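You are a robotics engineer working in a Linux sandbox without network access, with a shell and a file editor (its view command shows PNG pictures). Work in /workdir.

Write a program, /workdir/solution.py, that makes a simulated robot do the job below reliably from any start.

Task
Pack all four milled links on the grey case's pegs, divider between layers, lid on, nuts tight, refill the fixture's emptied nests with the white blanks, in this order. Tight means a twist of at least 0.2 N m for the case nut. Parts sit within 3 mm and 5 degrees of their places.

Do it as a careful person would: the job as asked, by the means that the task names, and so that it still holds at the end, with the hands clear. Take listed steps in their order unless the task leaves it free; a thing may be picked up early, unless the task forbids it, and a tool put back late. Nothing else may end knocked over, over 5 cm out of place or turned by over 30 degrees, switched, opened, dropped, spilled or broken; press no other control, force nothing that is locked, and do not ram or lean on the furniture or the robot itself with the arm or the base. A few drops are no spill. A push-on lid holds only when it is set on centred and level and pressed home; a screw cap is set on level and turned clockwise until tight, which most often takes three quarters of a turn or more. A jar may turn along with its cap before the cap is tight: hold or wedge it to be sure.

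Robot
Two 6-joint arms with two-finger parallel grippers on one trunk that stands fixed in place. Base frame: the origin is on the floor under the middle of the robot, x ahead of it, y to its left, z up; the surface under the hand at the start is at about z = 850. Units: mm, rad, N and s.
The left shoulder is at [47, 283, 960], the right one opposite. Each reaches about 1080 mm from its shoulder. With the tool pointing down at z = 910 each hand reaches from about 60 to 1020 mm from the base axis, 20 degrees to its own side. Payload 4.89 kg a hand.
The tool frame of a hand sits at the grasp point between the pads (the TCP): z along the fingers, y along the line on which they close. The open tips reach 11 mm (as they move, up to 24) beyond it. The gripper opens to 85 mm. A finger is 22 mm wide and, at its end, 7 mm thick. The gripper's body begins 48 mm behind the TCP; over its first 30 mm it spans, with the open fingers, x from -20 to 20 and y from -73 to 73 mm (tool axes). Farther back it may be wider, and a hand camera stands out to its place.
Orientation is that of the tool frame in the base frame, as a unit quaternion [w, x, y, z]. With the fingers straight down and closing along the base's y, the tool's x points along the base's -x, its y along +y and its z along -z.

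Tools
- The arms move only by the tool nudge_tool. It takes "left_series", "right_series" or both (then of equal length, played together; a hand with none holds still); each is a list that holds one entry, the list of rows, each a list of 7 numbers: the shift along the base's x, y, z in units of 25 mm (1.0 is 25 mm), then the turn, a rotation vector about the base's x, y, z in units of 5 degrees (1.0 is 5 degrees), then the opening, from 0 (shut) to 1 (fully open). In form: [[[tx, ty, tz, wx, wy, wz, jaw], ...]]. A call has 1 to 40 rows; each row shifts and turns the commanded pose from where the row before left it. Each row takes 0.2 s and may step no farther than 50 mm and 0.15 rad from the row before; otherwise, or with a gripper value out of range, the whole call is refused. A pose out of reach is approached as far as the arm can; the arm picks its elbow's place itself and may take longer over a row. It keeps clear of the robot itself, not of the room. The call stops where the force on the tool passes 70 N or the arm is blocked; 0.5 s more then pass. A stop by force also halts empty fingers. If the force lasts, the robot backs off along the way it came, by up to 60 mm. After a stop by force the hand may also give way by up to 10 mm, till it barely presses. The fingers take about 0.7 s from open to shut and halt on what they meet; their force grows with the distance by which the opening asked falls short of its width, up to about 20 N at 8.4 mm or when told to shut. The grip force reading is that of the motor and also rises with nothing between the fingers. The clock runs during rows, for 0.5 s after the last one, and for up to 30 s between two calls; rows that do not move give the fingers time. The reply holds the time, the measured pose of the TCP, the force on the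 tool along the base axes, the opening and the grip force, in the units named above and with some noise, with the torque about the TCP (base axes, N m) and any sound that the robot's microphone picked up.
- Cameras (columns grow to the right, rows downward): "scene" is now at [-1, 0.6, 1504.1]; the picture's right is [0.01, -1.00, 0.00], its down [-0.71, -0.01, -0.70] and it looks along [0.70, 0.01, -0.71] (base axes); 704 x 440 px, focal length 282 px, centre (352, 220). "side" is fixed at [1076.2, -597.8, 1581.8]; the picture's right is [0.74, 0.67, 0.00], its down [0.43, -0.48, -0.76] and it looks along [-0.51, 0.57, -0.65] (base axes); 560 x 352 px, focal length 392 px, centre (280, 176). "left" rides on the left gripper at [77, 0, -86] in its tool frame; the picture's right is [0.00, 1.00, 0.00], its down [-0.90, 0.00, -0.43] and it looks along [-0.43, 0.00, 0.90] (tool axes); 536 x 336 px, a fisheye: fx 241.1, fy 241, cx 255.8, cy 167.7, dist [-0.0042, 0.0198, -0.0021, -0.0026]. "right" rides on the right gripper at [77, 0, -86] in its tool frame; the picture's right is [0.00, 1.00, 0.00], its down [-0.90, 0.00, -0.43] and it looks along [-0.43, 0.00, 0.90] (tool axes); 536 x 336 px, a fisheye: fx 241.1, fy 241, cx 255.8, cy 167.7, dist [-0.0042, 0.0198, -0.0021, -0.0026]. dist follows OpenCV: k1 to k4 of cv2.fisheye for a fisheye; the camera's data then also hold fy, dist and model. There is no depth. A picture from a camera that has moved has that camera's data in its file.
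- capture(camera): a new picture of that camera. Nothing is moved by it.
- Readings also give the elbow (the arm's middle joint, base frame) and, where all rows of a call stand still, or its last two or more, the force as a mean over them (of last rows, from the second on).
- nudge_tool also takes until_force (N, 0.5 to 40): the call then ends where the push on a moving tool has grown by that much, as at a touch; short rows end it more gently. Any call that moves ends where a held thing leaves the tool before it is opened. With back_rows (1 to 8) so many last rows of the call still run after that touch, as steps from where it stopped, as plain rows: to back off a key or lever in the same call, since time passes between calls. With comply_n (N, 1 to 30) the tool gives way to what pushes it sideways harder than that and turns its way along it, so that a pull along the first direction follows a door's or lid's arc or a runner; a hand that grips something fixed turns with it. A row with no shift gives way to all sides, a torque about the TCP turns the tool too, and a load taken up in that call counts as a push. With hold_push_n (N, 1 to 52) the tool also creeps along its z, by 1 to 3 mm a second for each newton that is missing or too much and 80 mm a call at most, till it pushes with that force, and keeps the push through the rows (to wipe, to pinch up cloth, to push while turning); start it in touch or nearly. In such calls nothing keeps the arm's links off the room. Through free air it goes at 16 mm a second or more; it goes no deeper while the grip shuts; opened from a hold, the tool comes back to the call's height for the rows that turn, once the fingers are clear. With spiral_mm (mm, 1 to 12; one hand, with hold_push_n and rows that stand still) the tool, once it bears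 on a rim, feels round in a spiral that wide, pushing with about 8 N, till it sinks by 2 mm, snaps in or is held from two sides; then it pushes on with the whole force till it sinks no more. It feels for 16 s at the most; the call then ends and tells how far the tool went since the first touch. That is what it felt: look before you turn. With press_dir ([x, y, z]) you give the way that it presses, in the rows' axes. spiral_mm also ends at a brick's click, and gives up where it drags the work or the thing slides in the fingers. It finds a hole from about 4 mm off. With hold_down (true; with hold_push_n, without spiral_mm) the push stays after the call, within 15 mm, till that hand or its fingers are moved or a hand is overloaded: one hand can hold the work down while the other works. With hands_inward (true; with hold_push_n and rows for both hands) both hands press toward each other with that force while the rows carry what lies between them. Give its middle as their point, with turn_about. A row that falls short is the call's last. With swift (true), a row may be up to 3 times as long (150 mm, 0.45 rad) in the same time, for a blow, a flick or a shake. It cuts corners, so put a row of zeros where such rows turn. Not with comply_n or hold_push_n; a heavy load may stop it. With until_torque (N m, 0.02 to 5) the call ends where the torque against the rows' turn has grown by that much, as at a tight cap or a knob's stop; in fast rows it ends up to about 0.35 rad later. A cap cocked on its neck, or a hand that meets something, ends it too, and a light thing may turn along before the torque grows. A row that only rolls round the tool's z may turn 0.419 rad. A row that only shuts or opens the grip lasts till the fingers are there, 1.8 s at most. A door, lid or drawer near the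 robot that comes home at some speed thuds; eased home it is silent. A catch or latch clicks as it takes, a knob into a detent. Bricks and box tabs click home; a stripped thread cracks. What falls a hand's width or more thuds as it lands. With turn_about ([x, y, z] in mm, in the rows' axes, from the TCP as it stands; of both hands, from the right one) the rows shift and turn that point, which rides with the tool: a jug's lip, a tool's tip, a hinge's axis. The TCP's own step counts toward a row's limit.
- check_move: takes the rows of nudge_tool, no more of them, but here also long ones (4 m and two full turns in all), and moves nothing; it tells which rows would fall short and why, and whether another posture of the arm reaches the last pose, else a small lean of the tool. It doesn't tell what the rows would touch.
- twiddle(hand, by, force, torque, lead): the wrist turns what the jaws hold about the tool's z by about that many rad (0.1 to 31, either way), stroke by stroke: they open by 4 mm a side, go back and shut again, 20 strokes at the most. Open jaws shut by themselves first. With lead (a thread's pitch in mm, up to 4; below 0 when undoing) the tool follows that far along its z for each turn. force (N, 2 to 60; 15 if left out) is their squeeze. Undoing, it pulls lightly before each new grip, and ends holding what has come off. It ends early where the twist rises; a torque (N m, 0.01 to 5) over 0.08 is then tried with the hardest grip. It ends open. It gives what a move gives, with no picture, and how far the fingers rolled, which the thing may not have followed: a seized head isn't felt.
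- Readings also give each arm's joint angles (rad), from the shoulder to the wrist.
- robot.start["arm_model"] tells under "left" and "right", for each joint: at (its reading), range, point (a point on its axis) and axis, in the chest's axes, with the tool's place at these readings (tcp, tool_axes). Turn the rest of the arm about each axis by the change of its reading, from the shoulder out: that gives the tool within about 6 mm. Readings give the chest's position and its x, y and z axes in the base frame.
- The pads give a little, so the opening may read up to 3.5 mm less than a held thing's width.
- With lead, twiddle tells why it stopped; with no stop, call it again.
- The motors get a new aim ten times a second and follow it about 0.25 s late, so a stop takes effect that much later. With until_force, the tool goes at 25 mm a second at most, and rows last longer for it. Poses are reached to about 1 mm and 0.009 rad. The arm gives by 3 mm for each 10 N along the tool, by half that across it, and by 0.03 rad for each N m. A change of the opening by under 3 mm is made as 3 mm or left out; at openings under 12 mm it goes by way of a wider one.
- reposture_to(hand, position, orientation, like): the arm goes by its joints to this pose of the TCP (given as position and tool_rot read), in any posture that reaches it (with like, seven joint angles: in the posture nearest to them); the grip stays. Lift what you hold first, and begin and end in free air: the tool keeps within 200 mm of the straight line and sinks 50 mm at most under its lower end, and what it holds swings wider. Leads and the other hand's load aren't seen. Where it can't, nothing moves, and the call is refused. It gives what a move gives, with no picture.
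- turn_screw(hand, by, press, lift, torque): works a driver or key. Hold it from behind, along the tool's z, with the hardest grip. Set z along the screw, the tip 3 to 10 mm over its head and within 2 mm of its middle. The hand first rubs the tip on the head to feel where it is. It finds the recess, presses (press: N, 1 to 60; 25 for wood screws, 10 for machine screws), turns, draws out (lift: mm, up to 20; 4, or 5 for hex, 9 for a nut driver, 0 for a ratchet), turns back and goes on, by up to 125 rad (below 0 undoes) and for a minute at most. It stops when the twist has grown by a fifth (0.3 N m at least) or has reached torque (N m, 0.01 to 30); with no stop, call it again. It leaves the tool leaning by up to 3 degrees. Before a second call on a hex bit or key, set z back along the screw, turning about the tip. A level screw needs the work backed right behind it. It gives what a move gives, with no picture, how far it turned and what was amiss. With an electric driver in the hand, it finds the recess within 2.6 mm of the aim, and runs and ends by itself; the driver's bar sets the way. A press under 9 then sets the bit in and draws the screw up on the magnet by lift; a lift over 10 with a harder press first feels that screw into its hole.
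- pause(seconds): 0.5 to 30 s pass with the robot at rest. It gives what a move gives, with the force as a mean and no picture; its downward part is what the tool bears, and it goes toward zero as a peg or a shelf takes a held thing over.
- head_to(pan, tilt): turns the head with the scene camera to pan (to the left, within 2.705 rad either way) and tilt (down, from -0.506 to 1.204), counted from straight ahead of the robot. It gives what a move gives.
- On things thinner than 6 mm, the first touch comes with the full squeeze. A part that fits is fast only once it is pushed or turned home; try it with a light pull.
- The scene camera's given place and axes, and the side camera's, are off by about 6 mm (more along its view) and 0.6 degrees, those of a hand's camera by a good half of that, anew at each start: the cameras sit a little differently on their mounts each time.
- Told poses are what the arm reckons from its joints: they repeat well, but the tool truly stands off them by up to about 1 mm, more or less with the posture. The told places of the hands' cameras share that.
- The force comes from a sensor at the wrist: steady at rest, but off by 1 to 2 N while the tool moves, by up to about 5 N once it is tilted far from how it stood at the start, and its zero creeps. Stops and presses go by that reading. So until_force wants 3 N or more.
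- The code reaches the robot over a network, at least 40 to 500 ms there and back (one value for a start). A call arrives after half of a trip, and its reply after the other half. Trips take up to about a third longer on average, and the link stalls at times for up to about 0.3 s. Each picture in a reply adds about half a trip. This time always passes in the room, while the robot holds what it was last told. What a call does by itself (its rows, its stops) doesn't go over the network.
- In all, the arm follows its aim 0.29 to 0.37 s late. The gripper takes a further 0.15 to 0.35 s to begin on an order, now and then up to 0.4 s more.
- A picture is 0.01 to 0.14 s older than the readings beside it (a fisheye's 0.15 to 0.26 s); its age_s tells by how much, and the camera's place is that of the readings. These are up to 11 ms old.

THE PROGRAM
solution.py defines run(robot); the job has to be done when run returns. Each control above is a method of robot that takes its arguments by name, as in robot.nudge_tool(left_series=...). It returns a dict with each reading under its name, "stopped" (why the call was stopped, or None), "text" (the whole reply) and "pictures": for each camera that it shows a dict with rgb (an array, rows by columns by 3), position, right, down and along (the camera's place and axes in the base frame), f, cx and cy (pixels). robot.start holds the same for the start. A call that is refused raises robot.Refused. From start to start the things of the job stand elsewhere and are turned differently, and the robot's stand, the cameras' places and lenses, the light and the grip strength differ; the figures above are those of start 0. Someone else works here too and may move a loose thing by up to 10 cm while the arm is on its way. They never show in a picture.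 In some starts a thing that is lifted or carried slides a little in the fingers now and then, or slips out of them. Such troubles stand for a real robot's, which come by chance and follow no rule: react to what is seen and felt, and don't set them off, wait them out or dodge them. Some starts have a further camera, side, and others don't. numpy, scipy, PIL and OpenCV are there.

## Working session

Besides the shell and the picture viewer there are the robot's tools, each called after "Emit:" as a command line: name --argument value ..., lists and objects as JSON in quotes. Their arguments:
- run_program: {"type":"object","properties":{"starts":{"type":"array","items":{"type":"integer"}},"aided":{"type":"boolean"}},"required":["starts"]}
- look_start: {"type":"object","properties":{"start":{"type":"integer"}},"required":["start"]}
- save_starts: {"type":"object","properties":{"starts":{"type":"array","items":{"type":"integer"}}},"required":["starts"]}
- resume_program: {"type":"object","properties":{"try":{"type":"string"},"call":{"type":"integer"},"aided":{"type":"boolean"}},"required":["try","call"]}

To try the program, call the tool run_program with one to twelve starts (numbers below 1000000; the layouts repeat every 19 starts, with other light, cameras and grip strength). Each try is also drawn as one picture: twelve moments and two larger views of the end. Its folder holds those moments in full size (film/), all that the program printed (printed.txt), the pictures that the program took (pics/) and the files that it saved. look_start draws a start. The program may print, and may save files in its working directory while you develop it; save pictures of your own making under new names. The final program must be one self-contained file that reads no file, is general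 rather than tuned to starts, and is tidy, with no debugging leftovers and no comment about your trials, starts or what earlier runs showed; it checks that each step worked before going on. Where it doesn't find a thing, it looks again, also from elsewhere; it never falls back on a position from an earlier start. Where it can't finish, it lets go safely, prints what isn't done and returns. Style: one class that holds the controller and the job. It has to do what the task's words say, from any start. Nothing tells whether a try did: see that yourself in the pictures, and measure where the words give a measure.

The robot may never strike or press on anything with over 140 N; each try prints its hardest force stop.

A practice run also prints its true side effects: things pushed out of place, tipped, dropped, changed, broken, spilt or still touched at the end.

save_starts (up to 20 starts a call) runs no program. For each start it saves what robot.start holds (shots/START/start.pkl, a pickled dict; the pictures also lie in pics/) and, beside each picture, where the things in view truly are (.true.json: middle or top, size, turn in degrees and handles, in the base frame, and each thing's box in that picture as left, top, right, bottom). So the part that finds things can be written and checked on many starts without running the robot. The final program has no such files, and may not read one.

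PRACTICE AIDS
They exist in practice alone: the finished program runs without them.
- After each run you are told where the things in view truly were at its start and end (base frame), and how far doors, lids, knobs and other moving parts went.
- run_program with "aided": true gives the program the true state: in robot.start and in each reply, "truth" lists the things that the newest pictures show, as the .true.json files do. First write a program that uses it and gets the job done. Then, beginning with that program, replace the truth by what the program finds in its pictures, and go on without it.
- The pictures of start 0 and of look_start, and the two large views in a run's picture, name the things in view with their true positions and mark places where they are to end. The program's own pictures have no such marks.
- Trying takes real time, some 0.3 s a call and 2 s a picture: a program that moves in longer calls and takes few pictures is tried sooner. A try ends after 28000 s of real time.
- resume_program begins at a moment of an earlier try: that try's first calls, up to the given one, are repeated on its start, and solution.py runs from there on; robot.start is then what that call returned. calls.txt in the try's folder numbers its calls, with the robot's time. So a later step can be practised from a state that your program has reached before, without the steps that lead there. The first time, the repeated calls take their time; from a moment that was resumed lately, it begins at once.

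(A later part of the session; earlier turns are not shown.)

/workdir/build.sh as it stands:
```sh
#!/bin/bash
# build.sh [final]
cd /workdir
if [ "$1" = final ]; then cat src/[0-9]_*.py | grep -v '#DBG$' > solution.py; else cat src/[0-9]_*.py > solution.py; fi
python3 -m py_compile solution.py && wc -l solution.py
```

```bash
cd /workdir; cat src/5_handle.py
```

```text
    # ------------------------------------------------------------------ picking

    @staticmethod
    def grasp_for(kind, lean, along=0.0):
        """The tool's pose in the frame of the part that it grips; along shifts it toward the camera's side."""
        if kind in UPRIGHT_GRIP:
            return tool_pose(-along, 0, UPRIGHT_GRIP[kind] + tip_reach(GRIP_WIDTH[kind]))
        plate = kind in ("divider", "lid")
        along += KNOB_Y - 1.5 if kind == "divider" else 0
        sine = np.sin(np.radians(lean))
        tips = tool_pose(-along - 8 * sine, 0, 2.0 + plate * SIZE[kind][2] + 11 * sine, 0, lean)
        return frame(yaw=90 * plate) @ tips @ frame(z=-tip_reach(GRIP_WIDTH[kind]))

    @staticmethod
    def facing(part, grasp, heading):
        """The part's pose, end for end if that brings the tool's yaw nearer to this heading."""
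        return min((part, part @ frame(yaw=180)), key=lambda pose: abs(yaw_of(pose @ grasp) - heading))

    def plan_grip(self, part, place):
        """The hand and grasp that best reach both the part and its place, and the reach that they have to spare."""
        plans = []
        for hand, lean, heading in itertools.product(place.hands, (LEAN, 32, 38), place.pick_headings):
            grasp = self.grasp_for(place.kind, lean, place.along)
            start = self.facing(part, grasp, heading) @ grasp
            end = self.facing(place.seat(), grasp, place.heading[hand]) @ grasp
            spare = min(self.spare_reach(hand, shifted(tool, z=z)) for tool in (start, end) for z in (0, 45))
            merit = (min(spare, 25) - 0.5 * (lean - LEAN) + 0.002 * SIDE[hand] * (start[1, 3] + end[1, 3])
                     - 0.001 * abs(yaw_of(start) - yaw_of(end)) - 30 * self.near_guard(start))
            plans.append(SimpleNamespace(hand=hand, grasp=grasp, tool=start, spare=spare, merit=merit))
        return max(plans, key=lambda plan: plan.merit)

    def near_guard(self, tool):
        """Whether the wrist would come close to the machine's guard, which hangs left of the fixture."""
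        x, y, _ = carried(tool, (0, 0, -242)) - self.nests["left nest"][:3, 3]
        return x > -230 and y > -80

    def roomy_yaw(self, nut, others):
        """The turn of the fingers that keeps them clear of the case and of these other nuts."""
        def room(yaw):
            line = carried(frame(*nut[:3, 3], yaw), box_corners((0,), np.linspace(-58, 58, 13), (0,)))[:, None, :2]
            walls = carried(self.case, MODELS["case"][:, POINT])[:, :2]
            gaps = [np.linalg.norm(line[3:-3] - other[:2, 3], axis=2).min() - 25 for other in others]
            return min(12, np.linalg.norm(line - walls, axis=2).min() - 15, *gaps)
        return max((0, 30, -30, 60, -60, 90), key=room)

    def pick_loose(self, part, place, freedom):
        """Picks up the part that was seen about here, and tells with which hand; None if it is not there."""
        kind, close = place.kind, False
        for _ in range(6):
            if close:
                if self.move(plan.hand, shifted(plan.tool, z=30), step=5.0, still=1, until_force=6):
                    self.move(plan.hand, shifted(self.aim[plan.hand], z=15), still=2)
            else:
                plan = self.plan_grip(part, place)
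                if plan.spare < 0:
                    return None
                if freedom == ON_BENCH:
                    part = shifted(part, z=self.bench[plan.hand] - part[2, 3])
                rise = max(60, self.carry_height(plan.hand, plan.tool, plan.tool) - plan.tool[2, 3])
                self.travel(plan.hand, shifted(plan.tool, z=rise), FULL_OPENING)
            results = self.search(self.look(plan.hand), kind, part, 130, freedom=freedom, count=20 if kind == "nut" else 8)
            poses = sorted((found.pose for found in results if found.support > 0.75 and self.is_loose(found)),
                           key=lambda pose: apart(pose, part))
            trace("  pick look", plan.hand, close, *map(show, results))  #DBG
            if not poses and not close:
                return None
            if not poses:
                close = False
                continue
            seen = frame(*poses[0][:3, 3], self.roomy_yaw(poses[0], poses[1:])) if kind == "nut" else poses[0]
            seen = self.facing(seen, plan.grasp, yaw_of(plan.tool))
            if close and apart(seen, part) < 5:
                self.pick(plan.hand, kind, seen, plan.grasp, 9.0 if freedom == FALLEN else 5.0)
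                if freedom != FALLEN:
                    self.free_spot = seen
                return plan.hand
            close, part, plan.tool = apart(seen, part) < 25, seen, seen @ plan.grasp
        return None

    def pick(self, hand, kind, part, grasp, leeway=5.0):
        """Closes the fingers on the part, at most leeway higher than planned, and lifts it a little."""
        tool, opening = part @ grasp, GRIP_WIDTH[kind] + 12
        over = shifted(tool, z=max(28, self.aim[hand][2, 3] - tool[2, 3]))
        self.move(hand, over, opening=opening, step=20, still=2)
        self.lower(hand, over[2, 3] - tool[2, 3], force=5.0, step=5.0)
        short = self.pose(hand)[2, 3] - tool[2, 3]
        if short < leeway:
            self.set_opening(hand, 0)
        trace("  grip", hand, kind, show(tool), "short", round(short, 1), "width", self.width(hand), self.readings[hand + "_grasp_force"], self.readings[hand + "_wrist_force"])  #DBG
        if short >= leeway or not -4 < self.width(hand) - GRIP_WIDTH[kind] < 2.5:
            self.let_go(hand, opening)
            raise RuntimeError(f"the fingers did not get hold of the {kind}")
        grip = np.linalg.inv(self.pose(hand)) @ part
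        centring = carried(grip, carried(grasp, (0, 0, tip_reach(GRIP_WIDTH[kind]))))[1]
        self.held[hand], self.lost_at = SimpleNamespace(kind=kind, grip=shifted(grip, y=-centring)), None
        for view in self.overviews:
            view.emptied.append(part)
        if self.move(hand, shifted(self.aim[hand], z=24), step=5.0, until_force=12):
            self.lost_at = part
            self.let_go(hand, opening)
            raise RuntimeError(f"the {kind} did not come free")

    def let_go(self, hand, opening, rise=45.0):
        self.held[hand] = None
        self.set_opening(hand, opening)
        self.move(hand, shifted(self.aim[hand], z=rise), step=15)

    def measure_grip(self, hand):
        """Measures how the held part sits in the fingers, and returns the view of what lies around it."""
        held, view = self.held[hand], self.look(hand)
        guess = view.tool @ held.grip
        found = self.fit(view, held.kind, guess, IN_HAND)
        change = six_of(np.linalg.inv(guess) @ found.pose)
        trace("  held", show(found), "change", change.round(2))  #DBG
        if found.support < 0.75:
            slides = itertools.product((0, -5, 5, -10, 10), (0, 6), (0, -8, 8))
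            guesses = [view.tool @ small_move((x, 0, z, 0, tilt, 0)) @ held.grip for x, z, tilt in slides]
            found = max((self.fit(view, held.kind, guess, FALLEN) for guess in guesses), key=lambda fit: fit.support)
            trace("  held again", show(found), "change", six_of(np.linalg.inv(guess) @ found.pose).round(2))  #DBG
        elif held.kind not in ("divider", "lid") and np.abs(change[2:5]).max() < 2.5:
            found = self.fit(view, held.kind, guess, NOT_TIPPED)  # glare on a small part feigns a slight tilt
            trace("  held level", show(found), "change", six_of(np.linalg.inv(guess) @ found.pose).round(2))  #DBG
        if found.support > 0.6:
            held.grip = np.linalg.inv(view.tool) @ found.pose
        return self.without(view, self.part_solids(held.kind, view.tool @ held.grip))

    # ------------------------------------------------------------------ placing

    def tool_for(self, hand, seat, heading):
        """The tool's pose with the held part at this seat."""
        grasp = np.linalg.inv(self.held[hand].grip)
        if self.held[hand].kind == "nut":
            seat = frame(*seat[:3, 3], heading - yaw_of(grasp))
        return self.facing(seat, grasp, heading) @ grasp

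    def line_up(self, hand, place):
        """Measures the held part and its place in one picture, from beside the place or else from higher up."""
        (x, y), height = place.view_from
        for farther in (0, 0, 70, 0):
            seat = place.seat()
            tool = self.tool_for(hand, seat, place.heading[hand])
            aside = carried(frame(yaw=yaw_of(tool)), (x + farther, y, 0))
            self.travel(hand, shifted(tool, *aside[:2], self.bench[hand] + height + farther - seat[2, 3]))
            if place.measure(self.measure_grip(hand)) and apart(place.seat(), seat) < 15:
                trace("  seat", show(place.seat()))  #DBG
                return self.tool_for(hand, place.seat(), place.heading[hand])
        raise RuntimeError(f"the place of the {place.kind} could not be measured")

    def insert(self, hand, tool, place, probes):
        """Lowers the held part into its place; where it lands on an edge, tries a little to the side."""
        self.move(hand, shifted(tool, z=self.aim[hand][2, 3] - tool[2, 3]), step=30)
        if self.lower(hand, self.aim[hand][2, 3] - tool[2, 3] - place.entry - 7, step=5.0):
            self.move(hand, shifted(self.aim[hand], z=10))
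            return False
        for x, y in probes:
            self.settle(hand, shifted(tool, x * place.play, y * place.play, place.entry + 2), 0.45 * place.play)
            touched = self.lower(hand, place.entry + 7)
            short = self.pose(hand)[2, 3] - tool[2, 3]
            trace("  probe", x, y, "short", round(short, 2), "off", (self.pose(hand)[:2, 3] - tool[:2, 3]).round(2), self.readings[hand + "_wrist_force"], self.readings[hand + "_torque"])  #DBG
            if 1.5 < short < place.guided:
                self.lower(hand, short + 5, force=10.0)
                short = self.pose(hand)[2, 3] - tool[2, 3]
                trace("  pushed", round(short, 2))  #DBG
            if touched and short < min(3.5, 0.6 * place.guided):
                return True
            self.move(hand, shifted(self.aim[hand], z=place.entry + 4 - short), step=6.0)
            if not touched:
                break
        return False

    def put(self, hand, place):
        """Sets the held part into its place and makes sure that it sits there."""
        rounds = (PROBES[first:first + place.tries] for first in range(0, len(PROBES), place.tries))
        if not any(self.insert(hand, self.line_up(hand, place), place, probes) for probes in rounds):
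            raise RuntimeError(f"the {place.kind} did not go into its place")
        self.let_go(hand, GRIP_WIDTH[place.kind] + place.release, place.view_from[1] + self.bench[hand] - place.seat()[2, 3])
        self.move(hand, opening=FULL_OPENING, still=3)
        if not self.sits(self.look(hand), place):
            self.lost_at = place.seat()
            raise RuntimeError(f"the {place.kind} does not sit in its place")

    def sits(self, view, place):
        """Whether the part is seen in its place. A white blank, felt to go in, may be lost in the fixture's glare."""
        place.check(view)
        found = self.fit(view, place.kind, place.seat(), NOT_TIPPED if place.kind == "nut" else IN_HAND)
        miss = six_of(np.linalg.inv(place.seat()) @ found.pose)
        trace("  placed", show(found), miss.round(2))  #DBG
        if place.kind == "blank" and found.support < 0.8:
            return True
        return found.support > 0.6 and np.abs(miss[:2]).max() < 2.5 and miss[2] < 3 and np.abs(miss[3:]).max() < 3.5

    def set_aside(self, hand):
        """Lays the held part down where the last loose one was taken from; one on edge so that it tips flat."""
        kind, seat = self.held[hand].kind, levelled(self.free_spot)
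        tool = self.tool_for(hand, seat, 0)
        if kind in ON_EDGE.values():
            part = tool @ self.held[hand].grip
            tool = part @ frame(z=6) @ turn((42, 0, 0)) @ np.linalg.inv(part) @ tool
        self.travel(hand, shifted(tool, z=35))
        self.lower(hand, 50)
        self.held[hand], self.laid_at = None, seat
        self.set_opening(hand, GRIP_WIDTH[kind] + 10)
        self.move(hand, self.aim[hand] @ frame(z=-40), step=10)

    def novelty(self, found):
        """How much better a match is than in the first pictures; what stood there all along has none."""
        before = [self.fit(view, found.kind, found.pose, (2, 2, 4, 2, 2, 2)) for view in self.overviews[:4]
                  if all(apart(found.pose, pose) > 12 for pose in view.emptied)]
        return found.support - max([0.5] + [fit.support for fit in before if fit.seen > 0.6])

    def fallen_parts(self, kind):
        """Yields what may be the lost part, at all heights and in all postures in which it can come to rest."""
        for x, y, distance in ((0, 0, 260), (0, 0, 360), (-100, 0, 300), (0, 150, 300), (0, -150, 300), (-220, 0, 360)):
            middle = frame(*self.lost_at[:2, 3] + (x, y), BENCH_Z)
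            view, results = self.look_over(middle, distance), []
            for posture, height in itertools.product({kind, ON_EDGE.get(kind, kind)}, (0, 14, 28, 46, 78, 96)):
                results += self.search(view, posture, shifted(middle, z=height), 0.6 * distance, freedom=FALLEN)
            results = [found for found in results if found.support > 0.75 and self.is_loose(found)
                       and -8 < found.pose[2, 3] - BENCH_Z < FIXTURE_TOP + 15]
            results = [(self.novelty(found), found) for found in self.ranked(results)]
            trace("  fallen", *[f"{show(f)} new {n:.2f}" for n, f in results])  #DBG
            yield from (found for new, found in sorted(results, key=lambda result: -result[0])[:2] if new > 0.1)

    def rescue(self, kind, attempt):
        """Takes a lost part from wherever it lies, by another grip at each attempt, and lays it flat again."""
        for found in self.fallen_parts(kind):
            place = self.place(found.kind, lambda: levelled(self.free_spot), heading={"left": 0, "right": 0})
            place.pick_headings = ((25, -25), (90,), (-90,))[attempt % 3]
            if kind in ("link", "blank"):
                place.along = (0, 25, -25, 12)[attempt % 4]
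            for nest in NESTS:
                if apart(found.pose, self.nests[nest]) < 12 and attempt % 2 == 0:
                    place.hands, place.pick_headings, place.along = ("left",), NEST_GRIP[nest][:1], NEST_GRIP[nest][1]
            hand = self.pick_loose(found.pose, place, FALLEN)
            if hand:
                self.set_aside(hand)
                return
        raise RuntimeError(f"the lost {kind} was not found")
```

```bash
cd /workdir; cat src/6_nuts.py src/7_job.py; cat exp3.py; cat ed.py lg.sh pm.py dev.py res.py
```

```text
    # ------------------------------------------------------------------ tightening

    def roll(self, hand, degrees, opening, step=23.0, still=0, **options):
        """Sets the opening and then rolls the tool about its own axis, clockwise for a positive angle."""
        self.jaw[hand] = opening / FULL_OPENING
        count = int(np.ceil(abs(degrees) / step))
        axis, advance = self.aim[hand][:3, 2], NUT_PITCH * degrees / 360
        turning = [*map(float, np.r_[axis * advance / 25, axis * degrees / 5] / count), self.jaw[hand]]
        resting = [0.0] * 6 + [self.jaw[hand]]
        rows = [resting] + [turning] * count + [resting] * still
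        self.readings.update(self.robot.nudge_tool(**{hand + "_series": [rows]}, **options))
        stopped = self.readings["stopped"]
        self.aim[hand] = self.pose(hand) if stopped else self.aim[hand] @ frame(z=advance, yaw=degrees)
        trace("   roll", round(degrees), round(yaw_of(self.pose(hand)), 1), self.width(hand), self.readings[hand + "_grasp_force"], self.readings[hand + "_torque"][2], (stopped or "")[:18], [(t["centre"][2], t.get("yaw")) for t in self.readings.get("truth", []) if t["name"] == "case nut" and np.hypot(*(t["centre"] - self.pose(hand)[:3, 3])[:2]) < 20])  #DBG
        return stopped

    def hold_case(self, hand, end):
        """Presses shut fingers on the lid, at the corner farthest from the nut that is to be turned."""
        outward = SIDE[hand] * np.sign(self.case[1, 1])
        corner = carried(self.case, (-end * 58, outward * 42, CASE_RIM + 4))
        tool = tool_pose(*corner, 90 * SIDE[hand], 42) @ frame(11, 0, -tip_reach(0))
        self.parked.discard(hand)
        self.fly(hand, shifted(tool, y=70 * SIDE[hand], z=80), 0)
        self.move(hand, shifted(tool, z=12), step=25)
        if not self.lower(hand, 18) or abs(self.pose(hand)[2, 3] - tool[2, 3]) > 5:
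            raise RuntimeError("the second hand did not find the lid")
        self.move(hand, still=5, hold_push_n=12, press_dir=[0, 0, -1], hold_down=True)
        trace("  holding", show(tool), show(self.pose(hand)), self.readings[hand + "_wrist_force"])  #DBG

    def release_case(self, hand):
        self.move(hand, shifted(self.pose(hand), z=25), shifted(self.pose(hand), y=70 * SIDE[hand], z=80), step=25)
        self.park(hand)

    def run_down(self, hand):
        """Turns the nut in long strokes until it meets the lid, and tells whether it did."""
        for _ in range(12):
            self.roll(hand, yaw_of(self.aim[hand]) - 125, NUT_OPENING)
            seated = self.roll(hand, 250, 0, until_torque=0.15)
            if seated or self.width(hand) < GRIP_WIDTH["nut"] - 5:
                return bool(seated)
        return False

    def pull_tight(self, hand):
        """Turns the nut slowly up to a safe margin over the twist asked, or as far as the fingers hold."""
        for torque in (1.7 * TIGHT, 1.7 * TIGHT, 1.2 * TIGHT, 1.05 * TIGHT):
            self.roll(hand, yaw_of(self.aim[hand]) - 40.5, NUT_OPENING)
            self.set_opening(hand, 0)
            trace("  try torque", round(torque, 2))  #DBG
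            if "torque" in (self.roll(hand, 48, 0, step=1.25, until_torque=torque) or ""):
                return True
        return False

    def tighten(self, hand, end):
        """Runs down and tightens the nut on this end's stud while the other hand holds the case."""
        other, seat = HANDS[hand == "left"], self.case @ frame(end * STUD_X, 0, CASE_RIM + 4)
        self.travel(hand, shifted(tool_pose(*seat[:3, 3], 90 * SIDE[hand]), z=60), NUT_OPENING)
        self.lower(hand, 60 - 3.5 - tip_reach(GRIP_WIDTH["nut"]), step=5.0)
        try:
            self.hold_case(other, end)
            return self.run_down(hand) and self.pull_tight(hand)
        finally:
            self.let_go(hand, NUT_OPENING)
            self.release_case(other)

    def nut_height(self, hand, end):
        """How high over the lid the nut is seen on this end's stud; None where it is not seen there."""
        self.travel(hand, tool_pose(*carried(self.case, (end * STUD_X, 0, 105)), 90 * SIDE[hand]), FULL_OPENING)
        view = self.look(hand)
        self.measure_case(view, "closed case")
        seat = self.case @ frame(end * STUD_X, 0, CASE_RIM + 4)
        found = max((self.fit(view, "nut", shifted(seat, z=z), (0.3, 0.3, 5, 0.1, 0.1, 1)) for z in (0, 5)),
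                    key=lambda fit: fit.support)
        trace("  tight nut", show(found), six_of(np.linalg.inv(seat) @ found.pose).round(2))  #DBG
        return found.pose[2, 3] - seat[2, 3] if found.support > 0.55 else None

    # ------------------------------------------------------------------ the places of the parts

    def measure_case(self, view, kind="case"):
        found = self.find_near(view, kind, self.case)
        if found:
            self.case = found.pose
        return bool(found)

    def measure_divider(self, view):
        if not self.measure_case(view):
            return False
        found = self.fit(view, "divider", self.case @ frame(z=CASE_FLOOR + 16), (2, 2, 0.5, 0.1, 0.1, 1), self.case, (3.5, 2.5, 1.5, 1.5))
        trace("  divider in case", show(found), six_of(np.linalg.inv(self.case) @ found.pose).round(2))  #DBG
        if found.support > 0.6:
            self.divider_in_case = np.linalg.inv(self.case) @ found.pose
        return True

    def measure_nest(self, view, nest):
        found = self.find_near(view, nest, self.nests[nest])
        if found:
            self.nests[nest] = found.pose
        return bool(found)

    def place(self, kind, seat, **details):
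        """What there is to know about setting a part down.

        seat gives the part's pose at its place, measure brings that up to date from a view, and check does so
        once the part is there. view_from is where the part is held for that view: a shift in the heading's axes
        and a height above the bench. The part may first touch at entry above its seat, is held by its guides
        from guided on, and has play to all sides. After so many tries the grip is measured anew, as a touch may
        shift it. The fingers open by release to let go.
        """
        place = SimpleNamespace(kind=kind, seat=seat, hands=HANDS, heading={"left": 90, "right": -90}, along=0.0,
                                pick_headings=(25, -25),
                                measure=self.measure_case, view_from=((50, 0), 76), play=1.0, tries=4, release=10)
        vars(place).update(details)
        vars(place).setdefault("check", place.measure)
        return place

    def link_place(self, layer, end):
        def seat():
            floor = self.divider_in_case @ frame(z=SIZE["divider"][2]) if layer else frame(z=CASE_FLOOR)
            return self.case @ floor @ frame(end * PEG_X, 0, 0, 90)
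        return self.place("link", seat, measure=self.measure_divider if layer else self.measure_case,
                          view_from=((25, 0), 80), entry=PEG_HEIGHT + 1, guided=PEG_HEIGHT - 1.5, release=5)

    def divider_place(self):
        return self.place("divider", lambda: self.case @ frame(z=CASE_FLOOR + 16), entry=CASE_RIM - 20, guided=8, tries=1)

    def lid_place(self):
        return self.place("lid", lambda: self.case @ frame(z=CASE_RIM), check=lambda view: self.measure_case(view, "closed case"),
                          view_from=((60, 0), 72), entry=STUD_TOP - CASE_RIM, guided=14.5, play=0.7)

    def nut_place(self, end):
        return self.place("nut", lambda: self.case @ frame(end * STUD_X, 0, STUD_TOP - NUT_DROP),
                          hands=HANDS if end > 0 else ("left",),
                          measure=lambda view: self.measure_case(view, "closed case"), view_from=((35, 0), 76),
                          entry=NUT_DROP, guided=4.5, play=0.8)

    def nest_place(self, nest, kind="blank"):
        heading, along = NEST_GRIP[nest]
        return self.place(kind, lambda: self.nests[nest] @ frame(yaw=90), hands=("left",), heading={"left": heading},
                          along=along, measure=lambda view: self.measure_nest(view, nest), view_from=((0, heading), 115),
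                          entry=NEST_WALL, guided=11, play=0.6, release=6)

    # ------------------------------------------------------------------ the job

    def fetch_loose(self, place):
        for hint in itertools.chain([] if self.laid_at is None else [self.laid_at], self.hints(place.kind)):
            hand = self.pick_loose(hint, place, ON_UNKNOWN_LEVEL if place.kind == "link" else ON_BENCH)
            if hand:
                return hand
        raise RuntimeError(f"no loose {place.kind} was found")

    def fetch_from_nest(self, nest):
        source = self.nest_place(nest, "link")
        heading = source.heading["left"]
        source.pick_headings = (heading,)
        plan = self.plan_grip(source.seat(), source)
        self.travel("left", shifted(plan.tool, z=45), FULL_OPENING)
        if not source.measure(self.look("left")):
            raise RuntimeError(f"the {nest} could not be measured")
        self.pick("left", "link", self.facing(source.seat(), plan.grasp, heading), plan.grasp)
        return "left"

    def transfer(self, place, nest=None):
        """Brings a part to its place, from a nest or from where it lies loose, and copes with setbacks."""
        trace("=====", place.kind, nest, self.readings["t"], "call", self.robot.n)  #DBG
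        self.laid_at, rescues = None, itertools.count()
        for _ in range(9):
            try:
                hand = next((hand for hand in HANDS if self.held[hand]), None)
                if hand:
                    self.set_aside(hand)
                if self.lost_at is not None:
                    self.rescue(place.kind, next(rescues))
                hand = self.fetch_from_nest(nest) if nest and self.laid_at is None else self.fetch_loose(place)
                self.put(hand, place)
                self.placed.append((place.kind, place.seat()))
                return hand
            except RuntimeError as setback:
                print(f"Setback: {setback}.")
                trace("!!!!! SETBACK", setback, "call", self.robot.n, show(self.lost_at))  #DBG
        raise RuntimeError(f"the {place.kind} could not be brought to its place")

    def fasten(self, end):
        """Sets a nut on this end's stud and tightens it."""
        place = self.nut_place(end)
        hand = self.transfer(place)
        for _ in range(4):
            try:
                tight = self.tighten(hand, end)
                height = self.nut_height(hand, end)
            except RuntimeError as setback:
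                print(f"Setback: {setback}.")
                trace("!!!!! SETBACK", setback, "call", self.robot.n)  #DBG
                continue
            if tight and (height is None or height < 2):
                return
            if height is None:
                _, self.lost_at = self.placed.pop()
                hand = self.transfer(place)
        raise RuntimeError("a nut did not get tight")

    def get_ready(self):
        for lookout in LOOKOUTS[:2]:
            self.survey(*lookout)
        for hand in HANDS[::-1]:
            self.calibrate(hand)
        for lookout in LOOKOUTS[2:4]:
            self.survey(*lookout)
        self.case = self.find_fixed("case")
        self.nests["right nest"] = self.find_fixed("right nest")
        self.nests["left nest"] = self.nests["right nest"] @ frame(y=NEST_PITCH)

    def work(self):
        steps = [
            ("finding the case and the fixture", self.get_ready),
            ("the first link", lambda: self.transfer(self.link_place(0, 1))),
            ("the second link", lambda: self.transfer(self.link_place(0, -1))),
            ("the divider", lambda: self.transfer(self.divider_place())),
            ("the third link", lambda: self.transfer(self.link_place(1, 1), "right nest")),
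            ("the fourth link", lambda: self.transfer(self.link_place(1, -1), "left nest")),
            ("the lid", lambda: self.transfer(self.lid_place())),
            ("the far nut", lambda: self.fasten(1)),
            ("the near nut", lambda: self.fasten(-1)),
            ("the right blank", lambda: self.transfer(self.nest_place("right nest"))),
            ("the left blank", lambda: self.transfer(self.nest_place("left nest"))),
        ]
        steps = steps[getattr(self, "skip", 0):]  #DBG
        try:
            while steps:
                steps[0][1]()
                steps.pop(0)
                trace("STATE", {k: v for k, v in vars(self).items() if k in ("bench", "parked")}, "call", self.robot.n); dump(self, len(steps))  #DBG
            print("The job is done.")
            trace("DONE", self.readings["t"])  #DBG
        except (RuntimeError, self.robot.Refused) as failure:
            print(f"Stopped: {failure}. Not done: {', '.join(name for name, _ in steps)}.")
            trace("!!!!! STOPPED", failure)  #DBG
        self.withdraw()

    def withdraw(self):
        """Lays down what is still held and takes both hands clear of the work."""
        for hand in sorted(HANDS, key=lambda hand: not self.held[hand]):
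            try:
                if self.held[hand]:
                    self.set_aside(hand)
                self.park(hand)
            except (RuntimeError, self.robot.Refused) as failure:
                print(f"The {hand} hand could not be taken clear: {failure}.")


def run(robot):
    robot = Counted(robot)  #DBG
    LinkPacker(robot).work()
class Counted:  #DBG
    def __init__(s, r): s.r = r; s.n = 0; s.start = r.start; s.Refused = r.Refused  #DBG
    def __getattr__(s, k):  #DBG
        def call(**a):  #DBG
            s.n += 1; r = getattr(s.r, k)(**a)  #DBG
            for line in r.get("text", "").splitlines():  #DBG
                if "sound" in line or "heard" in line or "microphone" in line: trace("   SOUND call", s.n, line[:200])  #DBG
            return r  #DBG
        return call  #DBG
def dump(P, left):  #DBG
    import pickle; pickle.dump(dict({k: v for k, v in vars(P).items() if k not in ("robot", "readings", "overviews")}, call=P.robot.n), open(f"state{11 - left}.pkl", "wb"))  #DBG

_fly, _transfer = LinkPacker.fly, LinkPacker.transfer
def transfer(self, place, nest=None):
    if not hasattr(self, "rng"): self.rng = np.random.default_rng(int(abs(self.robot.start["left_position"][0]) * 10) + SEED)
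    self.drop = self.rng.random() < 0.75
    return _transfer(self, place, nest)
def fly(self, hand, goal, opening=None):
    if not (self.held[hand] and getattr(self, "drop", False)): return _fly(self, hand, goal, opening)
    self.drop = False; start = self.aim[hand]; height = self.carry_height(hand, start, goal)
    lifted, over = (self.within_reach(hand, shifted(pose, z=max(0.0, height - pose[2, 3]))) for pose in (start, goal))
    self.move(hand, lifted)
    way = [self.within_reach(hand, p) for p in poses_between(self.aim[hand], over, 44.0)]
    k = int(self.rng.integers(0, len(way) + 1)); held = self.held[hand]; self.held[hand] = None
    poses = [self.aim[hand]] + way[:k + 3] + [way[min(k + 2, len(way) - 1)]] * 3
    rows = [[*map(float, np.r_[(b - a)[:3, 3] / 25, six_of(b @ np.linalg.inv(a))[3:] / 5]), 0.0 if i < k else min(1.0, (GRIP_WIDTH[held.kind] + 14) / 85)] for i, (a, b) in enumerate(zip(poses, poses[1:]))]
    self.readings.update(self.robot.nudge_tool(**{hand + "_series": [rows[:40]]})); self.aim[hand] = self.pose(hand); self.jaw[hand] = rows[-1][6]
    self.lost_at = self.pose(hand) @ held.grip
    self.move(hand, still=5)
    r = self.robot.capture(camera=hand)
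    self.shots += 1
    trace("DROPPED", held.kind, k, len(way), show(self.lost_at), [(t["centre"], t.get("yaw"), t.get("tilt")) for t in r.get("truth", []) if held.kind in t["name"] and "case" != t["name"][-4:] and "alum" not in t["name"] and np.hypot(*(t["centre"] - self.lost_at[:3, 3])[:2]) < 200])
    raise RuntimeError("test drop")
LinkPacker.fly, LinkPacker.transfer = fly, transfer
def sub(f,a,b):
    f='/workdir/src/'+f; s=open(f).read(); assert s.count(a)==1,(f,s.count(a),a); open(f,'w').write(s.replace(a,b))
def cut(f,a,b,new):
    """replace from the start of a up to (not including) b"""
    f='/workdir/src/'+f; s=open(f).read(); i=s.index(a); j=s.index(b,i) if b else len(s); open(f,'w').write(s[:i]+new+s[j:])
#!/bin/bash
# lg.sh run [pattern] [width]
sed 's/stopped in row.*as was asked.*/TOUCH/' /workdir/runs/$1/log.txt | grep -v "^STATE" | grep -E "${2:-.}" | cut -c1-${3:-200}
import sys,glob,mont
run=f'/workdir/runs/{sys.argv[1]}'
fs=sorted(f for f in glob.glob(run+'/pics/*.png') if not f.split('/')[-1].startswith('000'))
mont.mont('/workdir/v/a.png',[fs[int(i)-1] for i in sys.argv[4:]],int(sys.argv[2]),float(sys.argv[3]))
import pickle,glob,json,sys,os,cv2,numpy as np,importlib.util,types
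def loadsol(files=None):
    src=''.join(open(f).read() for f in (files or sorted(glob.glob('/workdir/src/[0-9]_*.py'))))
    m=types.ModuleType('sol'); exec(compile(src,'sol','exec'),m.__dict__); return m
S=loadsol()
class FR:
    def __init__(s,st): s.start=st
def packer(st=None):
    return S.LinkPacker(FR(st or pickle.load(open('/workdir/shots/0/start.pkl','rb'))))
def pkl(P,f):
    d=pickle.load(open(f,'rb')); h=list(d['pictures'])[0]
    return P.view_of(h,d['pictures'][h],d['last'][h+'_gripper_width'])
def png(P,f,width=85.3):
    pic=json.load(open(f[:-4]+'.json')); pic['rgb']=cv2.imread(f)[:,:,::-1].copy(); pic['dist']=np.array(pic['dist'])
    told=np.eye(4); told[:3,:3]=np.array([pic['right'],pic['down'],pic['along']]).T; told[:3,3]=pic['position']
    return P.view_of('left' if 'left' in os.path.basename(f) else 'right',pic,told@np.linalg.inv(S.CAMERA_MOUNT@S.frame(0,.6,-.4)),width)
def draw(P,v,items=(),sc=2,mask=True,inside=None):
    im=cv2.resize(v.lens['rgb'][:,:,::-1],None,fx=sc,fy=sc,interpolation=cv2.INTER_CUBIC)
    if mask:
        cs,_=cv2.findContours(cv2.resize(v.clear.astype(np.uint8),None,fx=sc,fy=sc,interpolation=0),cv2.RETR_LIST,1); cv2.drawContours(im,cs,-1,(255,0,255),1)
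    for it in items:
        k,T=(it.kind,it.pose) if hasattr(it,'kind') else it
        M=P.visible_edges(v,S.MODELS[k],T,inside)
        for u in P.project(v,S.carried(T,M[:,:3])): cv2.circle(im,tuple(((u*sc+(sc-1)/2)*16).astype(int)),14,(0,255,0),-1,cv2.LINE_AA,4)
    return im
def d(f): return f'{f.kind} {np.round(f.pose[:3,3],1)} yaw {S.yaw_of(f.pose):.2f} tilt {S.tilt_of(f.pose):.2f} sup {f.support:.2f} holes {f.holes:.2f} seen {f.seen:.2f} doubt {f.doubt:.2f}'
# res.py RUN_DIR stateN [extra.py]: builds a solution.py that goes on from that state
import sys,pickle,base64,subprocess
subprocess.run('/workdir/build.sh')
raw=open(f'/workdir/runs/{sys.argv[1]}/state{sys.argv[2]}.pkl','rb').read(); st=pickle.loads(raw)
extra=open(sys.argv[3]).read() if len(sys.argv)>3 else 'def go(P): P.work()\n'
open('/workdir/solution.py','a').write(f'''
{extra}
def run(robot):
    import pickle,base64
    robot=Counted(robot); P=LinkPacker(robot); st=pickle.loads(base64.b64decode({base64.b64encode(raw)!r}))
    robot.n=st.pop("call"); vars(P).update(st); P.skip={sys.argv[2]}; go(P)
''')
print('call',st['call'])
```

```bash
cd /workdir; ./build.sh; tail -3 solution.py | cut -c1-100
```

```text
1214 solution.py
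        return call  #DBG
def dump(P, left):  #DBG
    import pickle; pickle.dump(dict({k: v for k, v in vars(P).items() if k not in ("robot", "reading
```

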